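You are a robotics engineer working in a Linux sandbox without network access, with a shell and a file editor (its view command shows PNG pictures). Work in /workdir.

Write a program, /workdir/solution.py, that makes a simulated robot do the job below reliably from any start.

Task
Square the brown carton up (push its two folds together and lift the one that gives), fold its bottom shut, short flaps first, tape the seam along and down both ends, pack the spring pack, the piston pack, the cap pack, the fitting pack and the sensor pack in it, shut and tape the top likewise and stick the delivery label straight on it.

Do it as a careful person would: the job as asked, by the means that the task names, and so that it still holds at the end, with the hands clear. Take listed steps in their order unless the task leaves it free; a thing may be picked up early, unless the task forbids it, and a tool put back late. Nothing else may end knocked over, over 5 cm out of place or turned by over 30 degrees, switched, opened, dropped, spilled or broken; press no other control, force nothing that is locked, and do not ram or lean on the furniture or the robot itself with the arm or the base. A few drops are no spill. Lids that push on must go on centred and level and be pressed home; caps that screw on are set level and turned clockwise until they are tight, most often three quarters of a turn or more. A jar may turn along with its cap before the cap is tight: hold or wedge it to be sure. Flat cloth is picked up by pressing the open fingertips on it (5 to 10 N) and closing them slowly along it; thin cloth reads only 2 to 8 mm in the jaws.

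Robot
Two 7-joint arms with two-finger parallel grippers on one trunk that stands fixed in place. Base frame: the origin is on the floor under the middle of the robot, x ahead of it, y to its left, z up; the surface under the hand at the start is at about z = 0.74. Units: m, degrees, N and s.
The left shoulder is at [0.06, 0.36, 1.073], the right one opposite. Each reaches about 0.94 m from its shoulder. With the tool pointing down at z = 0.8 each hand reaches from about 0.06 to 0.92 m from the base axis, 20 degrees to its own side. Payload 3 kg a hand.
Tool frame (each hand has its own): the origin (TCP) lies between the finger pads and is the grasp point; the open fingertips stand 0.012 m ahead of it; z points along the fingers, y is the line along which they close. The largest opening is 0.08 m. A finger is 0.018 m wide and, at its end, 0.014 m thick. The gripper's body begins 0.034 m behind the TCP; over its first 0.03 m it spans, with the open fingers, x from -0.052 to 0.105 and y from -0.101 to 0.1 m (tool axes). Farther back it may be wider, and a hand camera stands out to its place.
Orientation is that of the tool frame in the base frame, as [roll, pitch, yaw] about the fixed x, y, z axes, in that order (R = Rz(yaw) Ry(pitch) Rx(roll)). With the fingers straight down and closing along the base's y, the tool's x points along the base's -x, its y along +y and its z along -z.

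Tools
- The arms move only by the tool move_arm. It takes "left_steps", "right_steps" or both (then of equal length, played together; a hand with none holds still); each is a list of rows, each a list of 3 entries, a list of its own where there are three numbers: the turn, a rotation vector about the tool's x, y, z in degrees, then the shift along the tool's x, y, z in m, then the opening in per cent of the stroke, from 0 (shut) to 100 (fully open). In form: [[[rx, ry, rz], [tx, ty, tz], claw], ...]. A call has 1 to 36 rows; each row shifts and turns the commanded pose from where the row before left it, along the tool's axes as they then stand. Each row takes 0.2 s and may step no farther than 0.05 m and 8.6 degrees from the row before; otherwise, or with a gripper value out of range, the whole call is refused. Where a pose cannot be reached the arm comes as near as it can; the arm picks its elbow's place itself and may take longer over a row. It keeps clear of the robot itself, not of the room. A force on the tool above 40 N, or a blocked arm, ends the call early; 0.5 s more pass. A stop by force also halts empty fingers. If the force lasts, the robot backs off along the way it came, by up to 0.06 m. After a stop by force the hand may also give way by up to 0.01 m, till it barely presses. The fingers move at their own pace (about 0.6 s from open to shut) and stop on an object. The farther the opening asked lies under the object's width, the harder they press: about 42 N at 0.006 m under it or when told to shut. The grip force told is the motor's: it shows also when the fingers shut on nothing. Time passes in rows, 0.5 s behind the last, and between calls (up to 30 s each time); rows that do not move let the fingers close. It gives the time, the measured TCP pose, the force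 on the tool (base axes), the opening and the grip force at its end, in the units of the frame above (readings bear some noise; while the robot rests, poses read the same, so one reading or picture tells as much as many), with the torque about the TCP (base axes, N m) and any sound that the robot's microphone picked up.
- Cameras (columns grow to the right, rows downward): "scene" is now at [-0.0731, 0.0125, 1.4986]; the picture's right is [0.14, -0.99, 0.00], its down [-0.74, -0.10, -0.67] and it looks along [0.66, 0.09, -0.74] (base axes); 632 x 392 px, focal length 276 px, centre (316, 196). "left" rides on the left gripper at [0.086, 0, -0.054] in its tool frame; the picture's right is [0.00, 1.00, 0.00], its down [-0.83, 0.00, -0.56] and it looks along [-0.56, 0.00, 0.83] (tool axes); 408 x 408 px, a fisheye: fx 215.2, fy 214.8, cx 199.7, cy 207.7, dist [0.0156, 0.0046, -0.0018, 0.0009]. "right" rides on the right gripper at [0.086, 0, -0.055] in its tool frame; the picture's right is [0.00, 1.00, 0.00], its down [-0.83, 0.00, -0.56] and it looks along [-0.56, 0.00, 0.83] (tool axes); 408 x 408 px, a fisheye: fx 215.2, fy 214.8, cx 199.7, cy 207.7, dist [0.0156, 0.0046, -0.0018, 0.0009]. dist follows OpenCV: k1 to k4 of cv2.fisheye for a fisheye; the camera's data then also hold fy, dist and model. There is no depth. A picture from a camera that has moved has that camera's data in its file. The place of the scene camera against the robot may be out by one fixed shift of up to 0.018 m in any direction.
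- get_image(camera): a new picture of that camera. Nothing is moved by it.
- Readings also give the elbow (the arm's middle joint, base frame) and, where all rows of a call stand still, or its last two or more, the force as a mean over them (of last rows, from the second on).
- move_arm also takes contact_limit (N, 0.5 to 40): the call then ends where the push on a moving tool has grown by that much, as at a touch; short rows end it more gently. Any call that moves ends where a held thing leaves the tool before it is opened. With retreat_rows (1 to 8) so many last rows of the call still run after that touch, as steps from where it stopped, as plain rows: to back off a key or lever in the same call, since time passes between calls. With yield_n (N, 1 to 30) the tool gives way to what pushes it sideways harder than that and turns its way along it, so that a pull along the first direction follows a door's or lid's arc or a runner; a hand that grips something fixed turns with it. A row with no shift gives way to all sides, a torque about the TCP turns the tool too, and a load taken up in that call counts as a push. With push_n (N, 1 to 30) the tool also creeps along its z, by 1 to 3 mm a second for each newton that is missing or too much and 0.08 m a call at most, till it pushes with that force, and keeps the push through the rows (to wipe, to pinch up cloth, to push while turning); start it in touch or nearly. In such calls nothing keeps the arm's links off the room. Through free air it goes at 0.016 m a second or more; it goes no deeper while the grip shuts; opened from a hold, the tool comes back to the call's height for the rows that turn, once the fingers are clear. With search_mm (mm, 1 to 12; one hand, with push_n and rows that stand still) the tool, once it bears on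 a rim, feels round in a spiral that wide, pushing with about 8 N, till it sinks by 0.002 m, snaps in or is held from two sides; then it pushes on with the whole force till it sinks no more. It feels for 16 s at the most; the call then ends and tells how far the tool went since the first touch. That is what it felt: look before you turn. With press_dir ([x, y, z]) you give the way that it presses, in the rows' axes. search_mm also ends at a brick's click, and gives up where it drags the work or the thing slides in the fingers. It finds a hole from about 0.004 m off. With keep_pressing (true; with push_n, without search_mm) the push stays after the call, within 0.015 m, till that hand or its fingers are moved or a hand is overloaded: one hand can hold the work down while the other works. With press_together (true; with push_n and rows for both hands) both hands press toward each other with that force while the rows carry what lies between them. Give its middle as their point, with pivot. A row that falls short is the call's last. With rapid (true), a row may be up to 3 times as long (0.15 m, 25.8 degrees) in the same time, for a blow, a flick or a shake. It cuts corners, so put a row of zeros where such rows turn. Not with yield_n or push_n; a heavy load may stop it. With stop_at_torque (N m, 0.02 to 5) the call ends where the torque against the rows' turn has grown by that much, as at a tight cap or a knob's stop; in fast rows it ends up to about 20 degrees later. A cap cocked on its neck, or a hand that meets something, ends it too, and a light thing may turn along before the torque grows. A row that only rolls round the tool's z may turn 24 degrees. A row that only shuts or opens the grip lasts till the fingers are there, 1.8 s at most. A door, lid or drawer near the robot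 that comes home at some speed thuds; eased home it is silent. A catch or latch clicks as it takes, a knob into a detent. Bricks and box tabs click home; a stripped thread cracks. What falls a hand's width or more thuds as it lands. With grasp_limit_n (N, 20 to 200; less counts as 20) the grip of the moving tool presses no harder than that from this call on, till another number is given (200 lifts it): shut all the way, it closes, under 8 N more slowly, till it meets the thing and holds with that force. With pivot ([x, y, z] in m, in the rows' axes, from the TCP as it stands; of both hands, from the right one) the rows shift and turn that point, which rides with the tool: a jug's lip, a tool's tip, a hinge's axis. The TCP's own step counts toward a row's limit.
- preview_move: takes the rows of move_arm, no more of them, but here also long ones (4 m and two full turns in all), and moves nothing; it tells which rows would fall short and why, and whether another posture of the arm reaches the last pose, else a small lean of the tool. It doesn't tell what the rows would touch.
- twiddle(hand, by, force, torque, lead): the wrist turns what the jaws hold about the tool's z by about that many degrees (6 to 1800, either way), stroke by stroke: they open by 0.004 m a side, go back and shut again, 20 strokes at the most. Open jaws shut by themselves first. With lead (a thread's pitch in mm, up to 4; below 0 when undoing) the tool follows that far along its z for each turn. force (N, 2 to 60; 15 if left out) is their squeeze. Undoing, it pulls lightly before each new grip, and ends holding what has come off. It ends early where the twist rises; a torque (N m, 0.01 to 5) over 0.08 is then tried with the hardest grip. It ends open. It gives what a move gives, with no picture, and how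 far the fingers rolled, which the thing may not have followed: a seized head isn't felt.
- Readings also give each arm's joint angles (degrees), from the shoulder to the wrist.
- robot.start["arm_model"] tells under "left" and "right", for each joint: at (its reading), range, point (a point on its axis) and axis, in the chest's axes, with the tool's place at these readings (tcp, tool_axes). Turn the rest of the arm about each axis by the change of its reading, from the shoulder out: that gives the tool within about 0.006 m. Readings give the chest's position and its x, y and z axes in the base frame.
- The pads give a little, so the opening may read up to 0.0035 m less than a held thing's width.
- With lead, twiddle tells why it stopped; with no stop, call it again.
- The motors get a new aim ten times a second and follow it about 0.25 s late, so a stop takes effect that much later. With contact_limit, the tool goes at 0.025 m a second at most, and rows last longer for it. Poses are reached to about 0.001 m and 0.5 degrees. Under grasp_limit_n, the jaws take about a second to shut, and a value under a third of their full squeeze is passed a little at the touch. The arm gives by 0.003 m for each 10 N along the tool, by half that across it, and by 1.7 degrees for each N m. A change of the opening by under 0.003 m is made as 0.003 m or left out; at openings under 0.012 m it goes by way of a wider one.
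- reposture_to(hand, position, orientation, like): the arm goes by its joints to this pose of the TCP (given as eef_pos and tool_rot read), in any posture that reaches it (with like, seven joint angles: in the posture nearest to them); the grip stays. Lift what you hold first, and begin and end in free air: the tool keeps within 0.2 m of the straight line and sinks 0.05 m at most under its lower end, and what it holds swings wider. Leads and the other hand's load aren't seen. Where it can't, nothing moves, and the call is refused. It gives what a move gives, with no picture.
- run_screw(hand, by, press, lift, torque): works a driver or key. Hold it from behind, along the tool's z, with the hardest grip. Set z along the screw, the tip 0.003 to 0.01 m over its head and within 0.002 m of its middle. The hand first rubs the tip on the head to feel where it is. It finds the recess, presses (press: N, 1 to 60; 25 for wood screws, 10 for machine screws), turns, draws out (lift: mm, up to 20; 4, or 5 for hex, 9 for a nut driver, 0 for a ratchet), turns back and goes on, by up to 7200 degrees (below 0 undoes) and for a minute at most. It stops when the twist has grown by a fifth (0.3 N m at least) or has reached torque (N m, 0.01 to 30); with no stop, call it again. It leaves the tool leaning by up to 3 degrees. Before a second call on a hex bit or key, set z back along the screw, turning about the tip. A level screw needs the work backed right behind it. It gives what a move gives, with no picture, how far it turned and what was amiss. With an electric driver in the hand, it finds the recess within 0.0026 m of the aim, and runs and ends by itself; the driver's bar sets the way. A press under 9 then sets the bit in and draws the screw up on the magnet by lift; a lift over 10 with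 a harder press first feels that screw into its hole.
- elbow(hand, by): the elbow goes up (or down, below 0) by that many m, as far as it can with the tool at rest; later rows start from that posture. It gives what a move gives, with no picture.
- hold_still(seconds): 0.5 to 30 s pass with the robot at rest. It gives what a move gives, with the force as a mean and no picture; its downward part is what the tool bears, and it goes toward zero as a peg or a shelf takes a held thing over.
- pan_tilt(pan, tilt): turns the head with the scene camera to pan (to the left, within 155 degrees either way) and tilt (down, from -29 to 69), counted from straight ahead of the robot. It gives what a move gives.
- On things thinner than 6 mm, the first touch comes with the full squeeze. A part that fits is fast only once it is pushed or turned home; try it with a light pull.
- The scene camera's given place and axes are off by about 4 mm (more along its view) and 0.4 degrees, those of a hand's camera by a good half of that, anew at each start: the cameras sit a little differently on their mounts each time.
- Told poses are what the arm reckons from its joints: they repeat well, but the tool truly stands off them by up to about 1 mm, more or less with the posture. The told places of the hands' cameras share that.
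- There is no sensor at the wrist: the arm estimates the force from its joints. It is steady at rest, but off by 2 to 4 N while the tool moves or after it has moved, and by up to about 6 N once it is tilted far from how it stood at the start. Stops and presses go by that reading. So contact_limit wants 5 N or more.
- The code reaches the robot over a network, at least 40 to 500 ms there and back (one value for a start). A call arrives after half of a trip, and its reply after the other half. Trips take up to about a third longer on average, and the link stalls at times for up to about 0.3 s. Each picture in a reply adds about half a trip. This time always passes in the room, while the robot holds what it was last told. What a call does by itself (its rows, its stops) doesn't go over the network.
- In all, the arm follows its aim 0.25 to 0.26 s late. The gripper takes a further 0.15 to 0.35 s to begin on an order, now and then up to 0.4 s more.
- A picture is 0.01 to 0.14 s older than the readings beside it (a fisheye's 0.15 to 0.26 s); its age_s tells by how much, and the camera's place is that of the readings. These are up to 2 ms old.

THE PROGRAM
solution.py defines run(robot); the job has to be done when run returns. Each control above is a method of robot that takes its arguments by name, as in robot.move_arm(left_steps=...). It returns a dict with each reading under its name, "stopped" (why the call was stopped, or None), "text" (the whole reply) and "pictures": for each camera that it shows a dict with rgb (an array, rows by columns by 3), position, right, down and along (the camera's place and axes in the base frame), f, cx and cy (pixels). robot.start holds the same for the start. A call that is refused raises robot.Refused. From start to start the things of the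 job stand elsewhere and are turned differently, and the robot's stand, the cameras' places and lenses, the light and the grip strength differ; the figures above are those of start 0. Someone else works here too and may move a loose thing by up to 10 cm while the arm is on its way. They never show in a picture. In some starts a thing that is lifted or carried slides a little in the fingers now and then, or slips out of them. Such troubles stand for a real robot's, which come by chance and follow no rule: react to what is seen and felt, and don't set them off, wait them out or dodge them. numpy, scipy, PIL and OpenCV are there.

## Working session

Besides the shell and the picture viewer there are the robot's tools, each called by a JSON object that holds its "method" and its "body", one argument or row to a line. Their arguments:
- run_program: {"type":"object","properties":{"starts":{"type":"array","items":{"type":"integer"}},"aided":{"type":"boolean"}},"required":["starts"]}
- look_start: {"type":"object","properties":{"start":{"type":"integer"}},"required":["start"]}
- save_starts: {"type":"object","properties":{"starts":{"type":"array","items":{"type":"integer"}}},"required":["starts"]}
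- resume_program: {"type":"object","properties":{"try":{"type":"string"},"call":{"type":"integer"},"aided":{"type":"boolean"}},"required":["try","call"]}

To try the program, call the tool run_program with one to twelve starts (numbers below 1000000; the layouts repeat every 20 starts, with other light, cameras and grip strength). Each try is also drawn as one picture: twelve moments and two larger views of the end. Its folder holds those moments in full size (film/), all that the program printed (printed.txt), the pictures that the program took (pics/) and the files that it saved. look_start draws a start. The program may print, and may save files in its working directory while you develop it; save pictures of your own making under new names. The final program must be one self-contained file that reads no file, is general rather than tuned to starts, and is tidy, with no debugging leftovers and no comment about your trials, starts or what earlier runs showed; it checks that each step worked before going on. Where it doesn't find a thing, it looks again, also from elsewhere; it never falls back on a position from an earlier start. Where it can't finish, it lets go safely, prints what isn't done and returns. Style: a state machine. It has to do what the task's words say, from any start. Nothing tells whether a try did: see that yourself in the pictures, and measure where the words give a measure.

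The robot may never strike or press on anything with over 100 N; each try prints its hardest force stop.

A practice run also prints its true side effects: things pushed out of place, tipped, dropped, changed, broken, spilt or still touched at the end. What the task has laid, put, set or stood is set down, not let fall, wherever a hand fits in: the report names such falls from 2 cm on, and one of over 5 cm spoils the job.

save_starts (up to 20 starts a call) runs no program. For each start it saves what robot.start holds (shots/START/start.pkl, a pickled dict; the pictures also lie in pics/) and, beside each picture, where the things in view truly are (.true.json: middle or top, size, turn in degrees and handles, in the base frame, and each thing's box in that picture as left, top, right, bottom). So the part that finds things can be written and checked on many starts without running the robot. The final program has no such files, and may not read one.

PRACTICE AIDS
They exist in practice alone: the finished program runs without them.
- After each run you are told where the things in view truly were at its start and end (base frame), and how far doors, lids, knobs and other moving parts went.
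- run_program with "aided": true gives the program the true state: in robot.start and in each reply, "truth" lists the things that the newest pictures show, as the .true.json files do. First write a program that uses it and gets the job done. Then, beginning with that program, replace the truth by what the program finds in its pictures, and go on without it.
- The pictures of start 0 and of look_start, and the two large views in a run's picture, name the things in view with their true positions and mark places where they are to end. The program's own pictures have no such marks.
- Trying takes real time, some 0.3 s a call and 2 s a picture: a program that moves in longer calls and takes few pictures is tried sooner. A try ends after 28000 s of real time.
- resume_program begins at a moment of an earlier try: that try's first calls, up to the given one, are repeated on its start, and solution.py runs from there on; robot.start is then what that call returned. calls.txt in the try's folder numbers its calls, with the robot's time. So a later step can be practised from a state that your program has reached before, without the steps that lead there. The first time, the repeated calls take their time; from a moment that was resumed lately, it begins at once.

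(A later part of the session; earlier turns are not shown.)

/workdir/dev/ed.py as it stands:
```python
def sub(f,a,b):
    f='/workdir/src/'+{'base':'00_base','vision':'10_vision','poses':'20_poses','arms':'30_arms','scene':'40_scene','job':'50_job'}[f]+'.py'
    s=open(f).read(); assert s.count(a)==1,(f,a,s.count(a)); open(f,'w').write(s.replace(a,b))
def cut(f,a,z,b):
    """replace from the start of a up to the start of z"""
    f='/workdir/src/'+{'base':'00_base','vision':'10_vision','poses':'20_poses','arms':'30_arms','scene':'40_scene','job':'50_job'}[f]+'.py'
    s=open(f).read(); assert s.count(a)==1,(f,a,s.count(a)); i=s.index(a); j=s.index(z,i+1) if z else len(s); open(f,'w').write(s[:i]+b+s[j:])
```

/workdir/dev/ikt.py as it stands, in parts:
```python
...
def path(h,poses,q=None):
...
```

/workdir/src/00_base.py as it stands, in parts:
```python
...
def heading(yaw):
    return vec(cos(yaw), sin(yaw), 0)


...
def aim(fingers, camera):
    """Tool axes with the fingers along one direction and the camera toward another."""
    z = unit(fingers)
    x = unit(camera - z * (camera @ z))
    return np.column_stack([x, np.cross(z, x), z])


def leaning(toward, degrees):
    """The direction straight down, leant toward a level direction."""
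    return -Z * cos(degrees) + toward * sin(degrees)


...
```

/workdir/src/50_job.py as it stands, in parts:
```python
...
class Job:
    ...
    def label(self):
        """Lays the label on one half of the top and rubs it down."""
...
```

```bash
cd /workdir && cat src/20_poses.py src/30_arms.py; cat build; cat dev/overlay.py
```

```text
# ------------------------------------------------------------- hand poses
#
# "box" is the spot of the standing carton, "upright" tells whether its top is up, and a side
# is 1 (left) or -1 (right). "wall" is the spot of the wall that the lying carton rests on.

TIP, HALF_FINGER = 0.0125, 0.009        # fingertip ahead of the TCP, half a finger's width
OPEN = 0.08
GRASP_DEPTH, PACKING_TILT = 0.003, 22   # tilted so, the hand's camera clears the box's wall
DOWN = aim(-Z, -X)
GUN_TILT = 17                           # the gun's handle then rests against the camera
GUN_GRIP = (-0.037, -0.016, 0.027)      # on the handle, in the lying gun's axes
ROLLER = vec(-0.1795, -0.034, -0.002)   # from the grip, in the axes of a hand square to the gun


def watching(target, azimuth, lean=30, distance=0.3):
    """An open hand that points at a target from a compass direction, its camera on the low side."""
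    return Pose(target, aim(leaning(-heading(azimuth), lean), heading(azimuth)), OPEN).backed(distance)


def park_pose(box, side):
    return watching(box.point(0, 0, 0.11), box.yaw + side * 130, 25, 0.32)


def end_views(box, upright):
    """From these the right hand sees the near and the far end of the seam."""
    return (watching(box.point(-0.1, 0, HINGE[upright]), box.yaw - 160, 15, 0.18),
            watching(box.point(0.135, 0, HINGE[upright]), box.yaw - 25, 10, 0.13))


def aside_pose(side):
    return Pose(vec(0.5, 0.38 * side - 0.12, 1.1), DOWN, OPEN)


def flat_press(flat, rise):
    return Pose(flat.point(0, 0, FLAT[2] + rise), aim(-Z, -flat.along), OPEN).backed(TIP)


def wall_spot(flat):
    return flat.shifted(flat.left * WIDTH / 2)


def flat_spot(wall):
    return wall.shifted(-wall.left * WIDTH / 2)


def ridge(wall, skew):
    """The fold that rises as the carton opens."""
    return wall.point(0, -LENGTH / 2 - WIDTH * cos(skew) - CARD * sin(skew), 2 * CARD + WIDTH * sin(skew))


def fold_stop(wall, skew, standoff=0.0):
    """Fingers against the fold that stays down; they yield as the wall beside them rises."""
    room = max(0.0, 0.036 - 0.055 * cos(skew) / sin(skew))
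    at = wall.point(0, LENGTH / 2 + 0.001 + CARD * sin(skew) + room + standoff, 0.0015)
    return placing(vec(-HALF_FINGER, 0, 0.012), at, aim(-Z, wall.left), 0.045)


def fold_push(wall, skew, depth):
    """Fingers that push the rising fold toward the other and lift it by friction."""
    at = ridge(wall, skew) + wall.left * depth - 0.009 * Z
    return placing(vec(-HALF_FINGER, 0, 0.012), at, aim(-Z, -wall.left), 0.045)


def fold_nest(wall, skew, push, gap, roll=15):
    """One finger behind the raised fold, the other over the upper wall."""
    depth = OPEN * sin(roll) - gap
    out = max(-(depth - CARD * (1 + cos(skew))) * sin(roll) / cos(roll), -depth * cos(skew) / sin(skew))
    at = ridge(wall, skew) + wall.left * (push - out) - depth * Z
    return placing(vec(0, -OPEN / 2, TIP), at, aim(leaning(wall.left, roll), -wall.along), OPEN)


def hoist_pose(wall, skew):
    """Jaws over the near edge of the lying sleeve's upper flap."""
    at = wall.point(0.022 - SLEEVE / 2, -WIDTH * cos(skew), WIDTH * sin(skew) + 1.5 * CARD)
    return Pose(at, aim(wall.along, wall.left), 0.045)


def hanging_pose(box, skew):
    """The same grip once the sleeve hangs from that flap, now its left one."""
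    at = box.point(WIDTH / 2 * cos(skew), WIDTH / 2 * sin(skew) + CARD / 2, SLEEVE - 0.022)
    return Pose(at, aim(-Z, -box.along))


def pinch_pose(box, upright, side, angle=0.0, skew=90.0, lift=0.0):
    """Jaws over the edge of a long flap; the two hands are staggered to clear each other."""
    crease = box.point(side * (0.034 + WIDTH / 2 * cos(skew)), side * WIDTH / 2 * sin(skew), HINGE[upright] + lift)
    up = Z * cos(angle) - side * box.left * sin(angle)
    face = side * box.left * cos(angle) + Z * sin(angle)
    return Pose(crease + 0.06 * up + CARD / 2 * face, aim(-up, -box.along))


def flap_pose(crease, inward, angle, axes, radius, standoff):
    """Open fingertips on the outer face of a flap."""
    face = -inward * cos(angle) + Z * sin(angle)
    tips = crease + radius * (inward * sin(angle) + Z * cos(angle))
    tips = tips + (CARD + standoff + HALF_FINGER * abs(axes[:, 0] @ face)) * face
    return Pose(tips, axes, OPEN).backed(TIP)


def short_flap_pose(box, upright, end, angle, rise=0.0):
    """Both fingertips on the edge of the near (-1) or the far (1) short flap."""
    radius = np.interp(angle, [40, 90], [FLAP, FLAP - 0.008])
    edge = box.point(end * (LENGTH / 2 - radius * sin(angle) + CARD / 2 * cos(angle)), 0,
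                     HINGE[upright] - SHORT_DROP + FLAP * cos(angle) + CARD * sin(angle) + rise)
    return Pose(edge, aim(-Z, -box.along), OPEN).backed(TIP)


def long_flap_pose(box, upright, side, angle, standoff=0.0):
    inward = -side * box.left
    crease = box.point(-side * 0.045, side * WIDTH / 2, HINGE[upright])
    return flap_pose(crease, inward, angle, aim(leaning(inward, 47), box.left), 0.048, standoff)


def short_flaps_hold(box, upright, rise):
    """The shut fingers between the short flaps, the edge of the hand's body on both."""
    edge = box.point(0, -0.022, HINGE[upright] + rise)
    return placing(vec(-0.019, 0, -0.034), edge, aim(leaning(box.left, 48), box.left), 0.0)


def hug_pose(box, upright, side, gap):
    """The sides of the open fingertips against the upper edge of a long wall."""
    at = box.point(0, side * (WIDTH / 2 + CARD + gap), HINGE[upright] - 0.009)
    return placing(vec(-HALF_FINGER, 0, TIP), at, aim(-Z, side * box.left), OPEN)


def seam_hold(box, upright, rise):
    """One fingertip on each long flap, at the near end."""
    at = box.point(-0.078, 0, HINGE[upright] + CARD + rise)
    opening = np.interp(rise, [0.012, 0.055], [0.055, OPEN])
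    return placing(vec(HALF_FINGER, 0, TIP), at, aim(leaning(box.along, 20), -box.along), opening)


def edge_hold(box, upright, rise):
    """Both fingertips on the shut left flap, clear of the seam."""
    crease = box.point(0.02, WIDTH / 2, HINGE[upright])
    return flap_pose(crease, -box.left, 90, aim(leaning(-box.left, 35), box.left), 0.025, rise)


def gun_grasp(gun):
    return Pose(gun.point(*GUN_GRIP), aim(-Z, -gun.along) @ turn(Y, -GUN_TILT))


def gun_end_grasp(gun, side, toward):
    """Jaws on the end of the handle, the camera toward the head (1) or away from it (-1)."""
    return Pose(gun.point(-0.135, -0.016 * side, 0.029 if side > 0 else 0.018), aim(-Z, toward * gun.along), 0.045)


def gun_press(gun, side, azimuth):
    """Shut fingertips on the middle of the roll."""
    return Pose(gun.point(0.037, 0.01 * side, 0.056), aim(-Z, heading(azimuth)), 0.0).backed(TIP)


def skimming(pose):
    """The pose at the height at which the held gun just clears the table."""
    lying = gun_grasp(Spot(0, 0, 0))
    corners = (np.vstack([block.rim(h) for block in gun_blocks(Spot(0, 0, 0)) for h in block.height]) - lying.at) @ lying.axes
    return pose.at_height(TABLE + 0.025 - (corners @ pose.axes[2]).min())


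def gun_axes(box, lean):
    """The axes of a hand square to the gun, whose head points down and leans to the far end."""
    head = leaning(box.along, lean)
    return np.column_stack([-head, np.cross(box.left, -head), box.left])


def roller_pose(box, upright, along, rise, lean):
    """The gun with its roller's axis so far along the seam and so high over the shut flaps."""
    axes = gun_axes(box, lean)
    return Pose(box.point(along, 0, HINGE[upright] + CARD + rise) - axes @ ROLLER, axes @ turn(Y, -GUN_TILT))


def squeeze_pose(middle, box, side, roll, gap):
    """Open fingertips on a long wall; roll turns the camera from up (0) over near (-90) to down."""
    tilt = np.interp(roll, [-180, -90, -30, 0], [-8, 0, 0, 10])
    axes = aim(-side * box.left, Z * cos(roll) + box.along * sin(roll)) @ turn(Y, -tilt)
    reach = TIP * cos(tilt) + HALF_FINGER * abs(sin(tilt))
    return Pose(middle + side * box.left * (WIDTH / 2 + CARD + gap + reach), axes, OPEN)


def gripped_size(pack, turned):
    return pack.length if turned % 180 else pack.width


def pack_grasp(pack, turned, tilt):
    """Jaws on a pack's upper edge; turned by 0 or 180 they take it across its width."""
    camera = heading(pack.spot.yaw + turned)
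    return Pose(pack.spot.point(0, 0, pack.height - GRASP_DEPTH), aim(leaning(camera, tilt), camera),
                min(OPEN, gripped_size(pack, turned) + 0.018))


def drag_pose(pack, azimuth, camera, roll):
    """One open fingertip on a pack's top; the other one hangs beside it, clear of the table."""
    roll = min(roll, math.degrees(math.asin((pack.height - 0.008) / 0.091)))
    axes = aim(leaning(heading(azimuth), roll), heading(azimuth + camera))
    return placing(vec(0, math.copysign(OPEN / 2, axes[2, 1]), TIP), pack.spot.point(0, 0, pack.height), axes, OPEN)


def packing_pitch(along):
    """To get to the near end of the box, the fingers have to point there."""
    return np.interp(along, [-0.042, -0.029, -0.015], [28, 18, 0])


def packing_pose(box, pack, along, left, floor):
    """A held pack just over a floor in the box."""
    pitch = packing_pitch(along)
    axes = turn(box.left, pitch) @ aim(leaning(-box.left, PACKING_TILT), -box.left)
    rise = 0.003 + (pack.height - GRASP_DEPTH) * cos(pitch) + pack.width / 2 * sin(pitch)
    return Pose(box.point(along, left, floor + rise), axes)


def landed(box, pack, along, left, floor):
    """How the pack lies once it is let go there."""
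    x, y, _ = box.point(along - np.interp(packing_pitch(along), [0, 18], [0, 0.012]), left)
    return pack._replace(spot=Spot(x, y, box.yaw + 90), floor=floor)


def inspecting_pose(box):
    return Pose(box.point(0, 0.03, 0.25), aim(leaning(-box.left, PACKING_TILT), -box.left), OPEN)


def label_spot(box):
    """The label belongs lengthwise on one half of the top."""
    return box.shifted(-0.036 * box.left)


def label_jaw(label, height, forward, up, slope, opening):
    """The lower fingertip at a place counted from the label's first fold; the fingers slope down."""
    axes = aim(leaning(label.along, 90 - slope), label.left)
    at = label.point(forward - LABEL_PANEL / 2, 0, height + up)
    return placing(vec(0, math.copysign(opening / 2, -axes[2, 1]), TIP), at, axes, opening)


def label_press(label, height, along):
    """Two fingertips side by side on the label, the hand leaning over its far right corner."""
    outward = heading(label.yaw - 35)
    return placing(vec(HALF_FINGER, 0, TIP), label.point(along, 0, height), aim(leaning(-outward, 38), outward), 0.012)
# ------------------------------------------------------------------ motion

TWIST_MIDDLE = {"left": -45, "right": 45}


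def swing_twist(hand, axes):
    """Splits an orientation into the lean of the fingers and the wrist's turn within its range."""
    axis = np.cross(-Z, axes[:, 2])
    size = np.linalg.norm(axis)
    swing = axis / max(size, 1e-9) * math.degrees(math.atan2(size, -axes[2, 2]))
    camera = turn(swing, -1) @ axes[:, 0]
    twist = math.degrees(math.atan2(-camera[1], -camera[0]))
    return np.append(swing, TWIST_MIDDLE[hand] + wrap(twist - TWIST_MIDDLE[hand]))


def between(hand, first, last, count):
    """Even steps from one pose to another that never wind the wrist past its range."""
    places = np.linspace(first.at, last.at, count + 1)[1:]
    angles = np.linspace(swing_twist(hand, first.axes), swing_twist(hand, last.axes), count + 1)[1:]
    opening = first.opening if last.opening is None else last.opening
    return [Pose(at, turn(a[:3], 1) @ turn(Z, a[3]) @ DOWN, opening) for at, a in zip(places, angles)]


def steps_needed(hand, first, last, step):
    change = swing_twist(hand, last.axes) - swing_twist(hand, first.axes)
    turning = np.linalg.norm(change[:3]) + abs(change[3])
    return max(1, math.ceil(np.linalg.norm(last.at - first.at) / step), math.ceil(turning / 8.4))


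def row(first, last):
    """The row of move_arm that leads from one pose to the next."""
    return [Rotation.from_matrix(first.axes.T @ last.axes).as_rotvec(degrees=True).tolist(),
            ((last.at - first.at) @ first.axes).tolist(), float(np.clip(100 * last.opening / OPEN, 0, 100))]


def deviation(first, last):
    turned = Rotation.from_matrix(first.axes.T @ last.axes).magnitude()
    return np.linalg.norm(first.at - last.at), math.degrees(turned)


class Trouble(Exception):
    """A step did not go as it should."""


class Arms:
    """Leads the hands through poses and keeps track of where they were last told to be."""

    def __init__(self, robot):
        self.robot, self.reading = robot, robot.start
        self.aims = {hand: self.pose(hand) for hand in HANDS}
        self.easy_posture = {hand: self.reading[f"{hand}_joint angles"] for hand in HANDS}
        self.casts = {}
        self.lost_hold, self.short = False, []  # a load fell; the hands whose joints held them back
        self.heard = ""                     # during the last move

    def pose(self, hand):
        axes = Rotation.from_euler("xyz", self.reading[f"{hand}_tool_rot"], degrees=True).as_matrix()
        return Pose(vec(*self.reading[f"{hand}_eef_pos"]), axes, self.reading[f"{hand}_opening"])

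    def force(self, hand):
        return vec(*self.reading[f"{hand}_ft_force"])

    def opening(self, hand):
        return self.reading[f"{hand}_opening"]

    def resync(self, hand):
        self.aims[hand] = self.pose(hand).opened(self.aims[hand].opening)

    def move(self, ways, step=0.045, **options):
        """Plays equally long lists of poses, given by hand. True if a contact limit ended it."""
        hands, stations = list(ways), list(zip(*ways.values()))
        self.heard = ""
        while stations:
            steps = [tuple(self.aims[hand] for hand in hands)]
            for station in stations:
                legs = list(zip(hands, steps[-1], station))
                count = max(steps_needed(*leg, step * 1.01) for leg in legs)
                steps += zip(*(between(*leg, count) for leg in legs))
            if self.play(dict(zip(hands, zip(*steps[:37]))), options):
                return True
            stations = steps[37:]
        return False

    def lead(self, hand, *poses, **options):
        return self.move({hand: poses}, **options)

    def lead_both(self, way, **options):
        """Plays the poses that a function gives for the left (1) and the right (-1) side."""
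        return self.move({hand: way(SIDE[hand]) for hand in HANDS}, **options)

    def play(self, ways, options):
        rows = {f"{hand}_steps": [row(*leg) for leg in zip(way, way[1:])] for hand, way in ways.items()}
        self.aims.update({hand: way[-1] for hand, way in ways.items()})
        self.reading = self.robot.move_arm(**rows, **options)
        self.heard += self.reading.get("heard", "")
        stop = self.reading["stopped"]
        self.lost_hold = "left the tool" in (stop or "")
        self.short = [hand for hand in ways if any(f"{hand} hand out of reach" in key for key in self.reading)]
        misses = {hand: deviation(self.aims[hand], self.pose(hand)) for hand in HANDS}
        for hand, (shift, turned) in misses.items():
            if stop or hand in self.short or shift > 0.007 + 0.0004 * np.linalg.norm(self.force(hand)) or turned > 5:
                self.resync(hand)
        if stop and ("contact_limit" not in options or self.lost_hold):
            raise Trouble(stop)
        if not stop and any(misses[hand][0] > 0.02 or misses[hand][1] > 8 for hand in ways):
            raise Trouble("a hand did not get to its pose")
        return bool(stop)

    def bear_down(self, hand, depth, give=0.0055):
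        """Lowers a hand by that depth, or till what it bears on makes the arm give by so much."""
        for _ in range(6):
            lag = self.pose(hand).at[2] - self.aims[hand].at[2]
            step = min(depth, give - lag, 0.004)
            if step < 0.001:
                break
            self.lead(hand, *[self.aims[hand].shifted(-step * Z)] * 3)
            depth -= step
        if lag < 0.0015:
            raise Trouble("the hand found nothing to bear down on")

    def wait(self, seconds):
        self.reading = self.robot.hold_still(seconds=seconds)

    def jaws(self, hands, opening, force=200):
        """Opens or shuts the jaws and waits till they are there or hold something."""
        for _ in range(3):
            self.move({hand: [self.aims[hand].opened(opening)] * 3 for hand in hands}, grasp_limit_n=force)
            if all(abs(self.opening(hand) - opening) < 0.002 and opening > 0
                   or self.reading[f"{hand}_gripper_force"] > 12 for hand in hands):
                return

    def grip(self, hands, size, tolerance, force=200):
        self.jaws(hands, 0.0, force)
        if any(abs(self.opening(hand) - size) > tolerance for hand in hands):
            raise Trouble("the jaws did not close on what they were to hold")

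    def reposture(self, hand, like, height=0.0):
        """Moves the joints till they stand most like the given ones; the hand only rises, if under the height."""
        x, y, z = self.reading[f"{hand}_eef_pos"]
        try:
            self.reading = self.robot.reposture_to(hand=hand, position=[x, y, max(z, height)],
                                                   orientation=self.reading[f"{hand}_tool_rot"], like=list(like))
        except self.robot.Refused:
            self.reading = self.robot.elbow(hand=hand, by=0.15)
        self.resync(hand)

    def ease(self, hand):
        """Brings an arm whose joints have drifted back to a plain, elbow-up posture."""
        joints = self.reading[f"{hand}_joint angles"]
        if abs(joints[2]) > 50 or abs(joints[4]) > 100 or joints[5] < 5:
            self.reposture(hand, self.easy_posture[hand])

    def swing_out(self):
        """Swings the right elbow out, so that the left hand has room under that forearm."""
        joints = self.reading["right_joint angles"]
        self.reposture("right", (joints[0] + joints[2] - 60, 45, 65, joints[3], -35, joints[5], joints[6] + 20))

    def look(self, *hands):
        """A view from each of the hands, in which the other hand is masked as well."""
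        self.move({hand: [self.aims[hand]] for hand in hands})
        views = []
        for hand in hands:
            self.resync(hand)
            view = View(self.robot.get_image(camera=hand)["pictures"][hand], self.pose(hand))
            view.hide(hand_faces(self.pose(HANDS[1 - HANDS.index(hand)]), HAND_PARTS))
            if hand not in self.casts:
                self.casts[hand] = view.table_cast()
            views.append(view.balance(self.casts[hand]))
        return views


#!/usr/bin/env python3
"""./build final | ./build [resume=RUN:CALL] [halt=EXPR] [trouble=N] [extra=FILE]"""
import sys,glob,base64,re
src='\n\n'.join(open(f).read().strip('\n')+'\n' for f in sorted(glob.glob('/workdir/src/*.py')))
if 'final' not in sys.argv:
    o=dict(a.split('=',1) for a in sys.argv[1:]); res=''
    if 'resume' in o:
        r,c=o['resume'].split(':'); d,=glob.glob(f'/workdir/runs/{r}*'); res=base64.b64encode(open(f'{d}/snap{int(c):03d}.pkl','rb').read()).decode()
    states=sorted(set(re.findall(r'(?:return|else) self\.(\w+)(?= if|\n)',src[src.index('class Job'):]))&set(re.findall(r'    def (\w+)\(self\):',src))|{'survey'})
    src+=f"\n\nSTATES={states}\nMAX_TROUBLE={o.get('trouble',3)}\nHALT={'lambda name,job: '+o['halt'] if 'halt' in o else None}\nRESUME='{res}'\nFIRST={o.get('state')!r}\n"+open('/workdir/dev/overlay.py').read()
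    if 'extra' in o: src+=open(o['extra']).read()
    print(states)
compile(src,'solution.py','exec'); open('/workdir/solution.py','w').write(src)


# ======================================================= development overlay
import base64, builtins, pickle, sys, time, traceback
np.set_printoptions(linewidth=250, suppress=True, precision=4)
_log = open('log.txt', 'w', buffering=1)
_st = dict(n=0, t0=time.time(), job=None, tr={})
def log(*a): builtins.print(*a, file=_log)
def print(*a):
    log('!!!!', *a); builtins.print(f"[{_st['n']}]", ' '.join(map(str, a))[:150])
def _plain(o):
    if isinstance(o, tuple) and hasattr(o, '_fields'): return ('@', type(o).__name__, [_plain(x) for x in o])
    if isinstance(o, (tuple, list)): return type(o)(_plain(x) for x in o)
    if type(o) is dict: return {k: _plain(v) for k, v in o.items()}
    return o
def _rich(o):
    if isinstance(o, tuple) and len(o) == 3 and isinstance(o[0], str) and o[0] == '@': return globals()[o[1]](*[_rich(x) for x in o[2]])
    if isinstance(o, (tuple, list)): return type(o)(_rich(x) for x in o)
    if type(o) is dict: return {k: _rich(v) for k, v in o.items()}
    return o
def _f(v, k=1, d=0): return '(' + ','.join('%.*f' % (d, x * k) for x in v) + ')'
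def _truth(r):
    out = []
    for t in r.get('truth') or []:
        n = t['name'].replace('brown carton', 'C').replace(' flap', '').replace(' pack', '').replace('bottom', 'B').replace('top', 'T').replace(' ', '_')
        if 'now' in t: v, s = vec(t['now']) / 1.5, '%.0f' % t['now']
        else: v, s = vec(*[x * 700 for x in t.get('centre', (0, 0, 0))], t.get('yaw') or 0, t.get('tilt') or 0), _f(t.get('centre', ()), 1000) + 'y%.0f' % (t.get('yaw') or 0) + ('t%.0f' % t['tilt'] if t.get('tilt') else '')
        if n not in _st['tr'] or abs(v - _st['tr'][n]).max() > 1:
            _st['tr'][n] = v; out.append(n + '=' + s)
    return ' '.join(out)
_KNOWN = None
class Proxy:
    def __init__(s, robot): s._r = robot; s.start = robot.start; s.Refused = robot.Refused
    def __getattr__(s, name):
        def call(**kw):
            fr = [f for f in traceback.extract_stack() if f.name not in ('call', '<lambda>', '<genexpr>', 'move', 'play', 'lead', 'lead_both', 'run', '_run', 'state', 'wrapped') and 'solution' in f.filename]
            where = '>'.join(f.name for f in fr[1:]) + ':%d' % fr[0].lineno if fr else ''
            _st['n'] += 1
            try: r = getattr(s._r, name)(**kw)
            except s.Refused as e: log(_st['n'], name, where, 'REFUSED', e); raise
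            line = '%d %.0fs %s %s' % (_st['n'], r.get('time_s', -1), '' if name == 'move_arm' else name + ' ' + kw.get('camera', ''), where)
            job = _st['job']
            for h in HANDS:
                if h + '_steps' in kw or kw.get('hand') == h:
                    p = Pose(vec(*r[h + '_eef_pos']), Rotation.from_euler('xyz', r[h + '_tool_rot'], degrees=True).as_matrix())
                    d = deviation(job.arms.aims[h], p); q = vec(*r[h + '_joint angles'])
                    m = np.minimum(q - vec(-164, -99, -164, 6, -164, -33, -209), vec(164, 99, 164, 174, 164, 179, 119) - q)
                    line += ' %s%s' % (h[0].upper(), _f(p.at, 1000))
                    if np.linalg.norm(r[h + '_ft_force']) > 3.5: line += 'F' + _f(r[h + '_ft_force'])
                    if d[0] > .002 or d[1] > 1.5: line += ' miss%.0f/%.0f' % (d[0] * 1000, d[1])
                    if r[h + '_gripper_force'] > 5: line += ' o%.1f/%.0fN' % (r[h + '_opening'] * 1000, r[h + '_gripper_force'])
                    if m.min() < 6 or d[0] > .012: line += ' q' + _f(q)
            if r.get('stopped'): line += ' STOP ' + r['stopped'][:110]
            extra = {k: v for k, v in r.items() if k not in s.start and k not in ('truth', 'pictures') and not any(w in k for w in ('mean', 'allow a turn', 'taken', 'stops so far', 'stopped in'))}
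            if extra: line += ' ' + str(extra)[:220]
            log(line, _truth(r))
            return r
        return call
def _draw(tag, views, faces):
    ims = []
    for view in views[-4:]:
        im = cv2.resize(np.clip(view.picture['rgb'] * 1.25 * (0.6 + 0.4 * view.free[..., None]), 0, 255).astype(np.uint8), None, fx=1.5, fy=1.5, interpolation=cv2.INTER_CUBIC)
        for f in faces:
            for o in view.project(np.concatenate([f[:, :, None], edge_points(f, 6)], 2)).reshape(len(f), -1, 2):
                cv2.polylines(im, [np.round((o * 1.5 + .25) * 16).astype(np.int32)], True, (0, 255, 255), 1, cv2.LINE_AA, 4)
        ims.append(im[:560])
    cv2.imwrite('f%03d_%s.jpg' % (_st['n'], tag), np.hstack(ims)[..., ::-1])
def _wrap(owner, name, after):
    get, put = (owner.get, owner.__setitem__) if isinstance(owner, dict) else (lambda n: getattr(owner, n), lambda n, v: setattr(owner, n, v))
    inner = get(name)
    def wrapped(*a, **k):
        r = inner(*a, **k); after(r, *a, **k); return r
    put(name, wrapped)
def _sp(s): return 'None' if s is None else '(%.0f,%.0f)y%.1f' % (s.x * 1000, s.y * 1000, s.yaw)
G = globals()
_wrap(G, 'find_carton', lambda r, views, faces, *a: (log('   SEE carton', _sp(r[0]), _f(r[1], 1, 1), 'q%.2f' % r[2]), _draw('carton', views, [faces(r[0], *r[1])])))
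_wrap(G, 'find_pack', lambda r, views, ways, *a: (log('   SEE', ways[0].name, _sp(r and r.spot), r and r.height), len(views) == 1 and _draw('pack_' + ways[0].name[:3], views, [r.block().faces()] if r else [])))
_wrap(G, 'find_gun', lambda r, views, *a: (log('   SEE gun', _sp(r[0]), r[1]), _st['n'] > 20 and _draw('gun', views[-2:], [gun_faces(*r)] if r[0] else [])))
_wrap(G, 'find_label', lambda r, views, *a: (log('   SEE label', _sp(r)), len(views) == 1 and _draw('label', views, [label_block(r, FEEDER[2]).faces()] if r else [])))
_wrap(G, 'find_label_on', lambda r, views, g, h: (log('   SEE stuck label', _sp(r), 'goal', _sp(g)), _draw('stuck', views, [label_block(r, h).faces()] if r else [])))
_wrap(G, 'tape_cover', lambda r, views, *a: (log('   SEE tape', _f(r, 1, 2)), _draw('tape', views, [])))
_wrap(Scene, 'survey', lambda r, s, views: (log('   SURVEY', r, s.leaflet and _f(s.leaflet, 1000), *[_sp(x) for x in (s.opening, s.work, s.taping)]), s.gun and s.label and _draw('survey', views, [p.block().faces() for p in s.packs.values() if p.spot] + [s.carton[1], gun_faces(s.gun), label_block(s.label, FEEDER[2]).faces()])))
def _keep(views, arms, *hands):
    for h, v in zip(hands, views):
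        pic = dict(v.picture, rgb=cv2.imencode('.png', v.picture['rgb'])[1])
        pickle.dump((pic, _plain([arms.pose(h), arms.pose(HANDS[1 - HANDS.index(h)])]), arms.casts[h]), open('v%03d%s.pkl' % (_st['n'], h[0]), 'wb'))
_wrap(Arms, 'look', _keep)
class Halt(BaseException): pass
def shot(name):
    r = _st['job'].arms.robot.get_image(camera='scene')
    cv2.imwrite('f%03d_%s.jpg' % (_st['n'], name), cv2.resize(r['pictures']['scene']['rgb'], None, fx=2, fy=2, interpolation=cv2.INTER_CUBIC)[..., ::-1])
def _state(name):
    inner = getattr(Job, name)
    def state(job):
        log('==== %s (call %d, real %.0f s)' % (name, _st['n'], time.time() - _st['t0']))
        if HALT and HALT(name, job): raise Halt
        d = dict(state=name, n=_st['n'], job={k: v for k, v in vars(job).items() if k not in ('arms', 'scene')}, scene=vars(job.scene),
                 arms={k: v for k, v in vars(job.arms).items() if k not in ('robot', 'reading')})
        pickle.dump(_plain(d), open('snap%03d.pkl' % _st['n'], 'wb'))
        try: return inner(job)
        except Trouble:
            shot('trouble'); _st['troubles'] = _st.get('troubles', 0) + 1
            if _st['troubles'] > MAX_TROUBLE: print('HALT', sys.exc_info()[1]); raise Halt
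            raise
    state.__name__ = name
    setattr(Job, name, state)
for _n in STATES: _state(_n)
def run(robot):
    job = _st['job'] = Job(Proxy(robot)); first = job.survey
    if RESUME:
        d = pickle.loads(base64.b64decode(RESUME)); d0 = d['job']['box']; d = _rich(d)
        vars(job).update(d['job']); vars(job.scene).update(d['scene']); vars(job.arms).update(d['arms'])
        job.packed = job.packed or []; job.box = job.box and len(d0[2]) == 6 and job.box._replace(far=job.box.near) or job.box
        job.entries.clear(); first = getattr(job, FIRST or d['state']); _st['n'] = d['n']
    try: job.run(first)
    except Halt: print('halted')
    except Exception: print(traceback.format_exc()[-150:]); log(traceback.format_exc())
    print('real %.0f s' % (time.time() - _st['t0']))
```

```bash
cd /workdir && python3 - <<'E'
import sys; sys.path.insert(0,'dev')
from ed import *
sub('poses','outward = heading(label.yaw - 35)','outward = heading(label.yaw - 30)')
sub('poses','aim(leaning(-outward, 38), outward), 0.012)','aim(leaning(-outward, 45), outward), 0.012)')
E
cat src/40_scene.py; ./build resume=069_start31:211 state=restore_gun trouble=1 halt="name=='check_seam'"
```

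```text
# ---------------------------------------------------------------- planning

SHOULDER = {hand: vec(0.06, 0.36 * SIDE[hand], 1.073) for hand in HANDS}
WRIST, ARM_REACH = 0.207, 0.795         # wrist behind the TCP, and its reach from the shoulder
PUSHES = (((-0.031, 0.02), (-0.042, 0.007)), ((0.012, 0.007), (-0.029, 0.007)),
          ((0.015, 0.012), (0.0, 0.012), (0.016, 0.012), (0.016, 0.0035)))     # the first packs' ways, as (along, floor)


@functools.lru_cache
def hand_points(opening):
    """Points along the edges of all parts of a hand, in the tool's axes."""
    faces = hand_faces(Pose(vec(0, 0, 0), np.eye(3)), list(HAND_PARTS) + finger_parts(opening)).reshape(-1, 6, 4, 3)
    edges = [np.linspace(a, b, 2 + int(np.linalg.norm(b - a) / 0.02))
             for face in faces[:, :4].reshape(-1, 4, 3) for a, b in zip(face, np.roll(face, 1, 0))]
    return np.unique(np.vstack(edges).round(4), axis=0)


def clearance(points, blocks):
    return min((block.clearance(points) for block in blocks), default=1.0)


def hand_clearance(pose, blocks):
    opening = OPEN if pose.opening is None else round(pose.opening, 3)
    return clearance(hand_points(opening) @ pose.axes.T + pose.at, blocks)


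def stretch_margin(hand, pose):
    """How far the wrist stays inside the arm's reach."""
    return ARM_REACH - np.linalg.norm(pose.backed(WRIST).at - SHOULDER[hand])


def reach_margin(hand, pose):
    """Likewise, but none if the wrist would have to turn too far."""
    wrist = pose.backed(WRIST).at - SHOULDER[hand]
    twist = swing_twist(hand, pose.axes)[3] - math.degrees(math.atan2(wrist[1], wrist[0]))
    return stretch_margin(hand, pose) if abs(twist - TWIST_MIDDLE[hand]) < 155 else -1.0


def safest(options, margins, cost, enough):
    """Of the options whose margins all suffice the cheapest, else the one that lacks least."""
    best, best_margin = None, -math.inf
    for option in sorted(options, key=cost):
        margin = enough
        for value in margins(option):
            margin = min(margin, value)
            if margin <= best_margin:
                break
        else:
            best, best_margin = option, margin
            if margin >= enough:
                break
    return best, best_margin


def spots(xs, ys, yaws):
    return [Spot(*values) for values in itertools.product(xs, ys, yaws)]


def spots_between(first, last, count):
    return [Spot(*values) for values in np.linspace(first, last, count + 1)[1:]]


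def packing_way(box, pack, packed):
    """Where a held pack goes among the packed ones, as (along, left, floor) in turn; or None.

    The hand only fits in near the middle, so the first three packs push each other
    toward the near end, and the last two go on top of them.
    """
    def margins(station):
        lying = landed(box, pack, *station)
        yield WALL - 2 * CARD - lying.top
        yield hand_clearance(packing_pose(box, pack, *station).opened(pack.width + 0.009), [other.block() for other in packed])
        yield min((other.block().gap(lying.block()) for other in packed if other.top > lying.floor + 0.004), default=1.0)
        if lying.floor > 2 * CARD:
            yield max(-other.block().clearance(lying.spot.point()[None]) - 0.012 for other in packed if other.top == lying.floor)

    def cost(station):
        lying = landed(box, pack, *station)
        return lying.floor + min((other.spot.distance(lying.spot) for other in packed if other.top == lying.floor), default=0.0)
    if len(packed) < len(PUSHES):
        way = [(along, -0.012, floor) for along, floor in PUSHES[len(packed)]]
        if min(margins((*way[0][:2], 2 * CARD))) > -0.006:
            return way
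    floors = [2 * CARD] + [other.top for other in packed]
    options = itertools.product(np.arange(-0.042, 0.016, 0.003), (-0.012, -0.02, -0.03, -0.004), floors)
    station, margin = safest(options, margins, cost, -0.003)
    return [station] if margin > -0.006 else None


class Scene:
    """Where the things on the table were last seen, and where there is room to work."""

    def __init__(self):
        self.area = self.leaflet = self.label = None
        self.gun = None                                     # where it belongs
        self.packs = {pack.name: pack for pack in PACKS}    # those not yet packed, in their order
        self.upset = set()                                  # those that may lie on another face
        self.carton = None                                  # its spot and its faces
        self.opening = self.work = self.taping = None       # where the carton is to be for each task

    def survey(self, views):
        """Finds all things and plans the work; True if they are all there."""
        area = table_area(views)
        self.leaflet, flat = find_leaflet(views, area), find_flat(views)
        if not self.leaflet or not flat:
            return False
        self.area = area * (GROUND_X[:, None] < self.leaflet[0])
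        self.carton = flat, flat_block(flat).faces()
        self.gun = find_gun(views, self.gun)[0]
        self.label = find_label(views, self.area, self.label)
        if not self.gun or not self.label or len(self.find_packs(views, self.packs)) < len(self.packs):
            return False
        self.opening, self.work, self.taping = self.opening_spot(), self.work_spot(), self.taping_spot()
        return True

    def find_packs(self, views, names):
        """Looks for the named packs on the table and returns the names of those it finds."""
        views = [copy.copy(view) for view in views]

        def hide(*solids):
            for view, faces in itertools.product(views, solids):
                view.hide(faces)
        hide(*(block.faces() for block in (*gun_blocks(self.gun), *self.feeder_blocks())))
        if bounds(*self.carton).height[1] > 2 * FLAT[2]:
            hide(self.carton[1])
        found = []
        for name in sorted(names, key=lambda n: self.packs[n].colour == WHITE):
            pack = self.packs[name]
            if pack.colour == WHITE:
                hide(*(other.block().faces() for other in self.packs.values() if other.spot and other != pack))
            pack = find_pack(views, pack.ways_to_lie() if name in self.upset else [pack], self.area)
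            if pack and self.table_margin(pack.spot.point()[None]) > 0:
                self.packs[name] = pack
                found.append(name)
        return found

    def table_margin(self, points):
        """How far the points stay inside the table's usable part."""
        inside = cv2.distanceTransform(self.area.astype(np.uint8), cv2.DIST_L2, 3) * CELL
        cells = (points[:, 1::-1] - (GROUND_Y[0], GROUND_X[0])) / CELL
        return sample(inside, cells).min()

    def feeder_blocks(self):
        return [feeder_block(self.label), label_block(self.label, FEEDER[2])]

    def fixtures(self):
        """What has to stay in its place."""
        return self.feeder_blocks() + list(gun_blocks(self.gun)) + leaflet_blocks(*self.leaflet)

    def clutter(self):
        """What might be taken for card."""
        return [pack.block() for pack in self.packs.values() if pack.spot and pack.colour[0] > 0] + list(gun_blocks(self.gun))

    def obstacles(self, but=None):
        packs = [pack.block() for pack in self.packs.values() if pack.spot and pack.name != but]
        return packs + [bounds(*self.carton)] + self.fixtures()

    def opening_spot(self):
        """Where the flat carton has room to be opened."""
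        fixtures, now = self.fixtures(), self.carton[0]

        def margins(flat):
            wall = wall_spot(flat)
            yield self.table_margin(wall.point()[None]) - 0.07
            yield reach_margin("left", fold_stop(wall, 2))
            for pose in (fold_nest(wall, 10, -0.015, 0.006), fold_stop(wall, 88, 0.01), fold_push(wall, 2, -0.008)):
                yield hand_clearance(pose, fixtures) + 0.004
            yield clearance(flat_block(flat).rim(0), fixtures)
            yield clearance(edge_points(lying_faces(wall, 122)).reshape(-1, 3), fixtures)
        options = spots(np.arange(0.56, 0.72, 0.01), np.arange(-0.36, -0.04, 0.005), (0, -8, 8))
        return safest(options, margins, lambda s: abs(s.x - 0.59) + abs(s.y - now.y) + 0.003 * abs(s.yaw), 0.015)[0]

    def work_spot(self):
        """Where the standing carton is folded, turned over and packed."""
        fixtures = self.fixtures()

        def margins(box):
            yield self.table_margin(box.point()[None]) - 0.085
            yield stretch_margin("left", packing_pose(box, PACKS[0], -0.042, -0.015, 0.007)) - 0.02
            for side in (1, -1):
                for pose in (squeeze_pose(box.point(0.045, 0, 0.092), box, side, 0, 0.015),
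                             squeeze_pose(box.point(-0.045, 0, 0.165), box, side, -180, 0.015),
                             squeeze_pose(box.point(0.05, 0, 0.168), box, side, -90, 0.015),
                             long_flap_pose(box, True, side, -42, 0.02), short_flap_pose(box, True, side, 0)):
                    yield hand_clearance(pose, fixtures) + 0.005
            yield clearance(Standing(box, True, left=-45, right=-45).faces().reshape(-1, 3), fixtures) - 0.02
        options = spots(np.arange(0.55, 0.67, 0.01), np.arange(-0.3, -0.04, 0.01), (0,))
        return safest(options, margins, lambda s: s.distance(Spot(0.58, -0.18, 0)), 0.01)[0]

    def taping_spot(self):
        """Where the gun gets at both ends; the nearer the robot, the more the box has to turn."""
        fixtures = self.fixtures()

        def margins(box):
            yield self.table_margin(box.point(-0.078)[None]) - 0.01
            yield clearance(Standing(box, True, 90, 90, 90, 90, 90).faces().reshape(-1, 3), fixtures) - 0.03
            far = roller_pose(box, True, 0.145, -0.055, 8)
            yield stretch_margin("right", far)
            yield hand_clearance(far, leaflet_blocks(*self.leaflet)) + 0.005
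            yield clearance(box.point(0.245, 0, 0.145)[None], fixtures) + 0.005
        options = [Spot(x, y, np.interp(x, [0.53, 0.65], [28, 16]))
                   for x in np.arange(0.53, 0.66, 0.01) for y in np.arange(-0.26, -0.1, 0.01)]
        return safest(options, margins, lambda s: s.distance(Spot(0.6, -0.2, 0)), 0.015)[0]

    def work_zones(self):
        """The room that the carton and the hands at work on it will take up, the open box's last."""
        way = [flat_block(spot) for spot in spots_between(self.carton[0], self.opening, 3)]
        return way + [Block(self.opening, (-0.135, 0.135), (-0.25, 0.255), (0, 0.001)),
                      Block(self.taping, (-0.17, 0.19), span(0.23), (0, 0.001)),
                      Block(self.work, (-0.17, 0.19), span(0.28), (0, 0.2))]

    def grasp(self, pack, blocks, for_packing):
        """The best way to take a pack, as (turn, tilt), or None."""
        def margins(option):
            pose = pack_grasp(pack, *option)
            yield reach_margin("left", pose)
            yield hand_clearance(pose, blocks)

        def cost(option):
            twist = swing_twist("left", pack_grasp(pack, *option).axes)[3]
            return abs(option[1] - 10) + 30 * (option[0] % 180 > 0) + abs(twist) / 10
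        turns = (0, 180) if for_packing or pack.length > 0.065 else (0, 90, 180, 270)
        tilts = (PACKING_TILT,) if for_packing else (0, PACKING_TILT, 40, -20)
        option, margin = safest(itertools.product(turns, tilts), margins, cost, 0.008)
        return option if margin > 0.003 else None

    def packable(self, pack, box_zone, moved=None):
        """Whether the pack can be taken when its turn comes, maybe with another one moved."""
        packs = {**self.packs, **({moved.name: moved} if moved else {})}
        later = list(packs.values())[list(packs).index(pack.name) + 1:]
        return bool(self.grasp(pack, [other.block() for other in later] + [box_zone] + self.fixtures(), True))

    def in_the_way(self, pack, zones):
        return any(zone.gap(pack.block()) < 0 for zone in zones) or not self.packable(pack, zones[-1])

    def staged(self, pack, grasp, zones):
        """The pack at a place outside the zones from which it can be packed, or None."""
        now, blocks = pack.spot, self.obstacles(pack.name)
        ready = [other for other in self.packs.values() if other != pack and not self.in_the_way(other, zones)]

        def margins(moved):
            block, pose = moved.block(), pack_grasp(moved, *grasp)
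            yield reach_margin("left", pose)
            yield hand_clearance(pose, blocks)
            yield min(zone.gap(block) for zone in zones[-4:])
            yield min(other.gap(block) for other in blocks + zones[:-4]) - 0.015
            yield self.table_margin(block.rim()) - 0.01
            for other in [moved] + ready:
                yield 1.0 if self.packable(other, zones[-1], moved) else -1.0
        places = [s for s in spots(np.arange(0.38, 0.86, 0.02), np.arange(-0.05, 0.5, 0.02), (0,))
                  if clearance(s.point()[None], zones + blocks) > 0.03 and self.table_margin(s.point()[None]) > 0.035]
        options = [pack.at(s._replace(yaw=now.yaw + turned)) for s in places for turned in range(-180, 180, 45)]
        moved, margin = safest(options, margins, lambda p: p.spot.distance(now) + abs(p.spot.yaw - now.yaw) / 1500, 0.008)
        return moved if margin > 0.003 else None

    def drag(self, pack):
        """The hand, the pose and the shift that draw a hemmed-in pack into the open, or None."""
        blocks = self.obstacles(pack.name)

        def has_room(shift):
            block, halfway = pack.shifted(shift).block(), pack.shifted(shift / 2).block()
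            return (self.table_margin(block.rim()) > 0.01 and min(other.gap(block) for other in blocks) > -0.003
                    and min(other.gap(halfway) for other in blocks if other.height[0] < 0.05) > -0.008)

        def margins(option):
            hand, pose, shift = option
            for share in (0, 1, 0.5):
                yield reach_margin(hand, pose.shifted(share * shift)) + 0.004
                yield hand_clearance(pose.shifted(share * shift), blocks)
        costs = {}
        for shift in (length * heading(way) for length in (0.035, 0.06, 0.09, 0.12) for way in range(60, 301, 20)):
            if has_room(shift):
                freed = self.grasp(pack.shifted(shift), blocks, False)
                if freed or shift[0] < -0.03:
                    costs[tuple(shift)] = shift[0] + 1.2 * np.linalg.norm(shift) + (not freed)
        touches = [(hand, drag_pose(pack, *angles)) for hand in HANDS
                   for angles in itertools.product(range(0, 360, 20), (90, -90), (10, 17))]
        options = [(hand, pose, vec(*shift)) for hand, pose in touches
                   if min(margins((hand, pose, vec(0, 0, 0)))) > 0.002 for shift in costs]
        option, margin = safest(options, margins, lambda o: costs[tuple(o[2])], 0.008)
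        return option if margin > 0.002 else None

    def gun_in_place(self, gun, side):
        return side > 0 and gun.distance(self.gun) < 0.03 and abs(wrap(gun.yaw - self.gun.yaw)) < 15

    def gun_margins(self, pose):
        """How well the right hand gets to a pose at the gun, between the wall and the other things."""
        edge = GROUND_Y[self.area.any(0)].min()
        wall = Block(Spot(0.5, edge, 0), span(2), (-1, -0.01), (0, 1))
        yield reach_margin("right", pose)
        yield reach_margin("right", pose.at_height(1.07))
        yield hand_clearance(pose, [wall, bounds(*self.carton)] + leaflet_blocks(*self.leaflet))

    def gun_end(self, gun, side):
        """Which way the camera points to take the gun by its end, and the margin for that."""
        return safest((-1, 1), lambda toward: self.gun_margins(gun_end_grasp(gun, side, toward)), lambda t: 0, 0.02)

    def gun_drag(self, gun, side):
        """The pose and the shift that draw the gun into the open."""
        def margins(shift):
            yield self.table_margin(gun.point(0.02)[None] + shift) - 0.05
            yield self.gun_end(gun.shifted(shift), side)[1]
        shifts = [self.gun.point() + vec(x, y, 0) - gun.point() for x in (-0.08, -0.04, 0, 0.04) for y in (-0.12, -0.06, 0, 0.06)]
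        shift = safest(shifts, margins, np.linalg.norm, 0.04)[0]
        poses = [gun_press(gun, side, azimuth) for azimuth in range(0, 360, 30)]
        pose, margin = safest(poses, lambda p: (*self.gun_margins(p), *self.gun_margins(p.shifted(shift))),
                              lambda p: p.axes[0, 0], 0.02)
        if margin < 0:
            raise Trouble("the hand cannot get at the tape gun")
        return pose, shift

    def route(self, hand, start, goal, load=0.0):
        """Up, across over all that stands on the table, and down; a load hangs so far below.

        Low down near its shoulder a hand is in line with its forearm, so it rises to turn there.
        """
        blocks = self.obstacles()
        near = min(np.linalg.norm((pose.at - SHOULDER[hand])[:2]) for pose in (start, goal)) < 0.46
        lowest = 0.98 if near and deviation(start, goal)[1] > 30 else min(start.at[2], goal.at[2], 1.16)
        for height in np.arange(lowest, 1.17, 0.02):
            way = [pose.at_height(max(height, pose.at[2])) for pose in (start, goal)]
            poses = between(hand, *way, 16)
            below = np.array([p.at + 0.05 * heading(a) - load * Z for p in poses for a in range(0, 360, 45)])
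            if min(hand_clearance(p, blocks) for p in poses) > 0.015 and (not load or clearance(below, blocks) > 0.01):
                break
        return way + [goal]
['align', 'check_label', 'check_seam', 'clear', 'crack', 'crease', 'inspect', 'label', 'pack', 'restore_gun', 'shut', 'splay', 'square', 'stand', 'survey', 'tape', 'turn_over']
```

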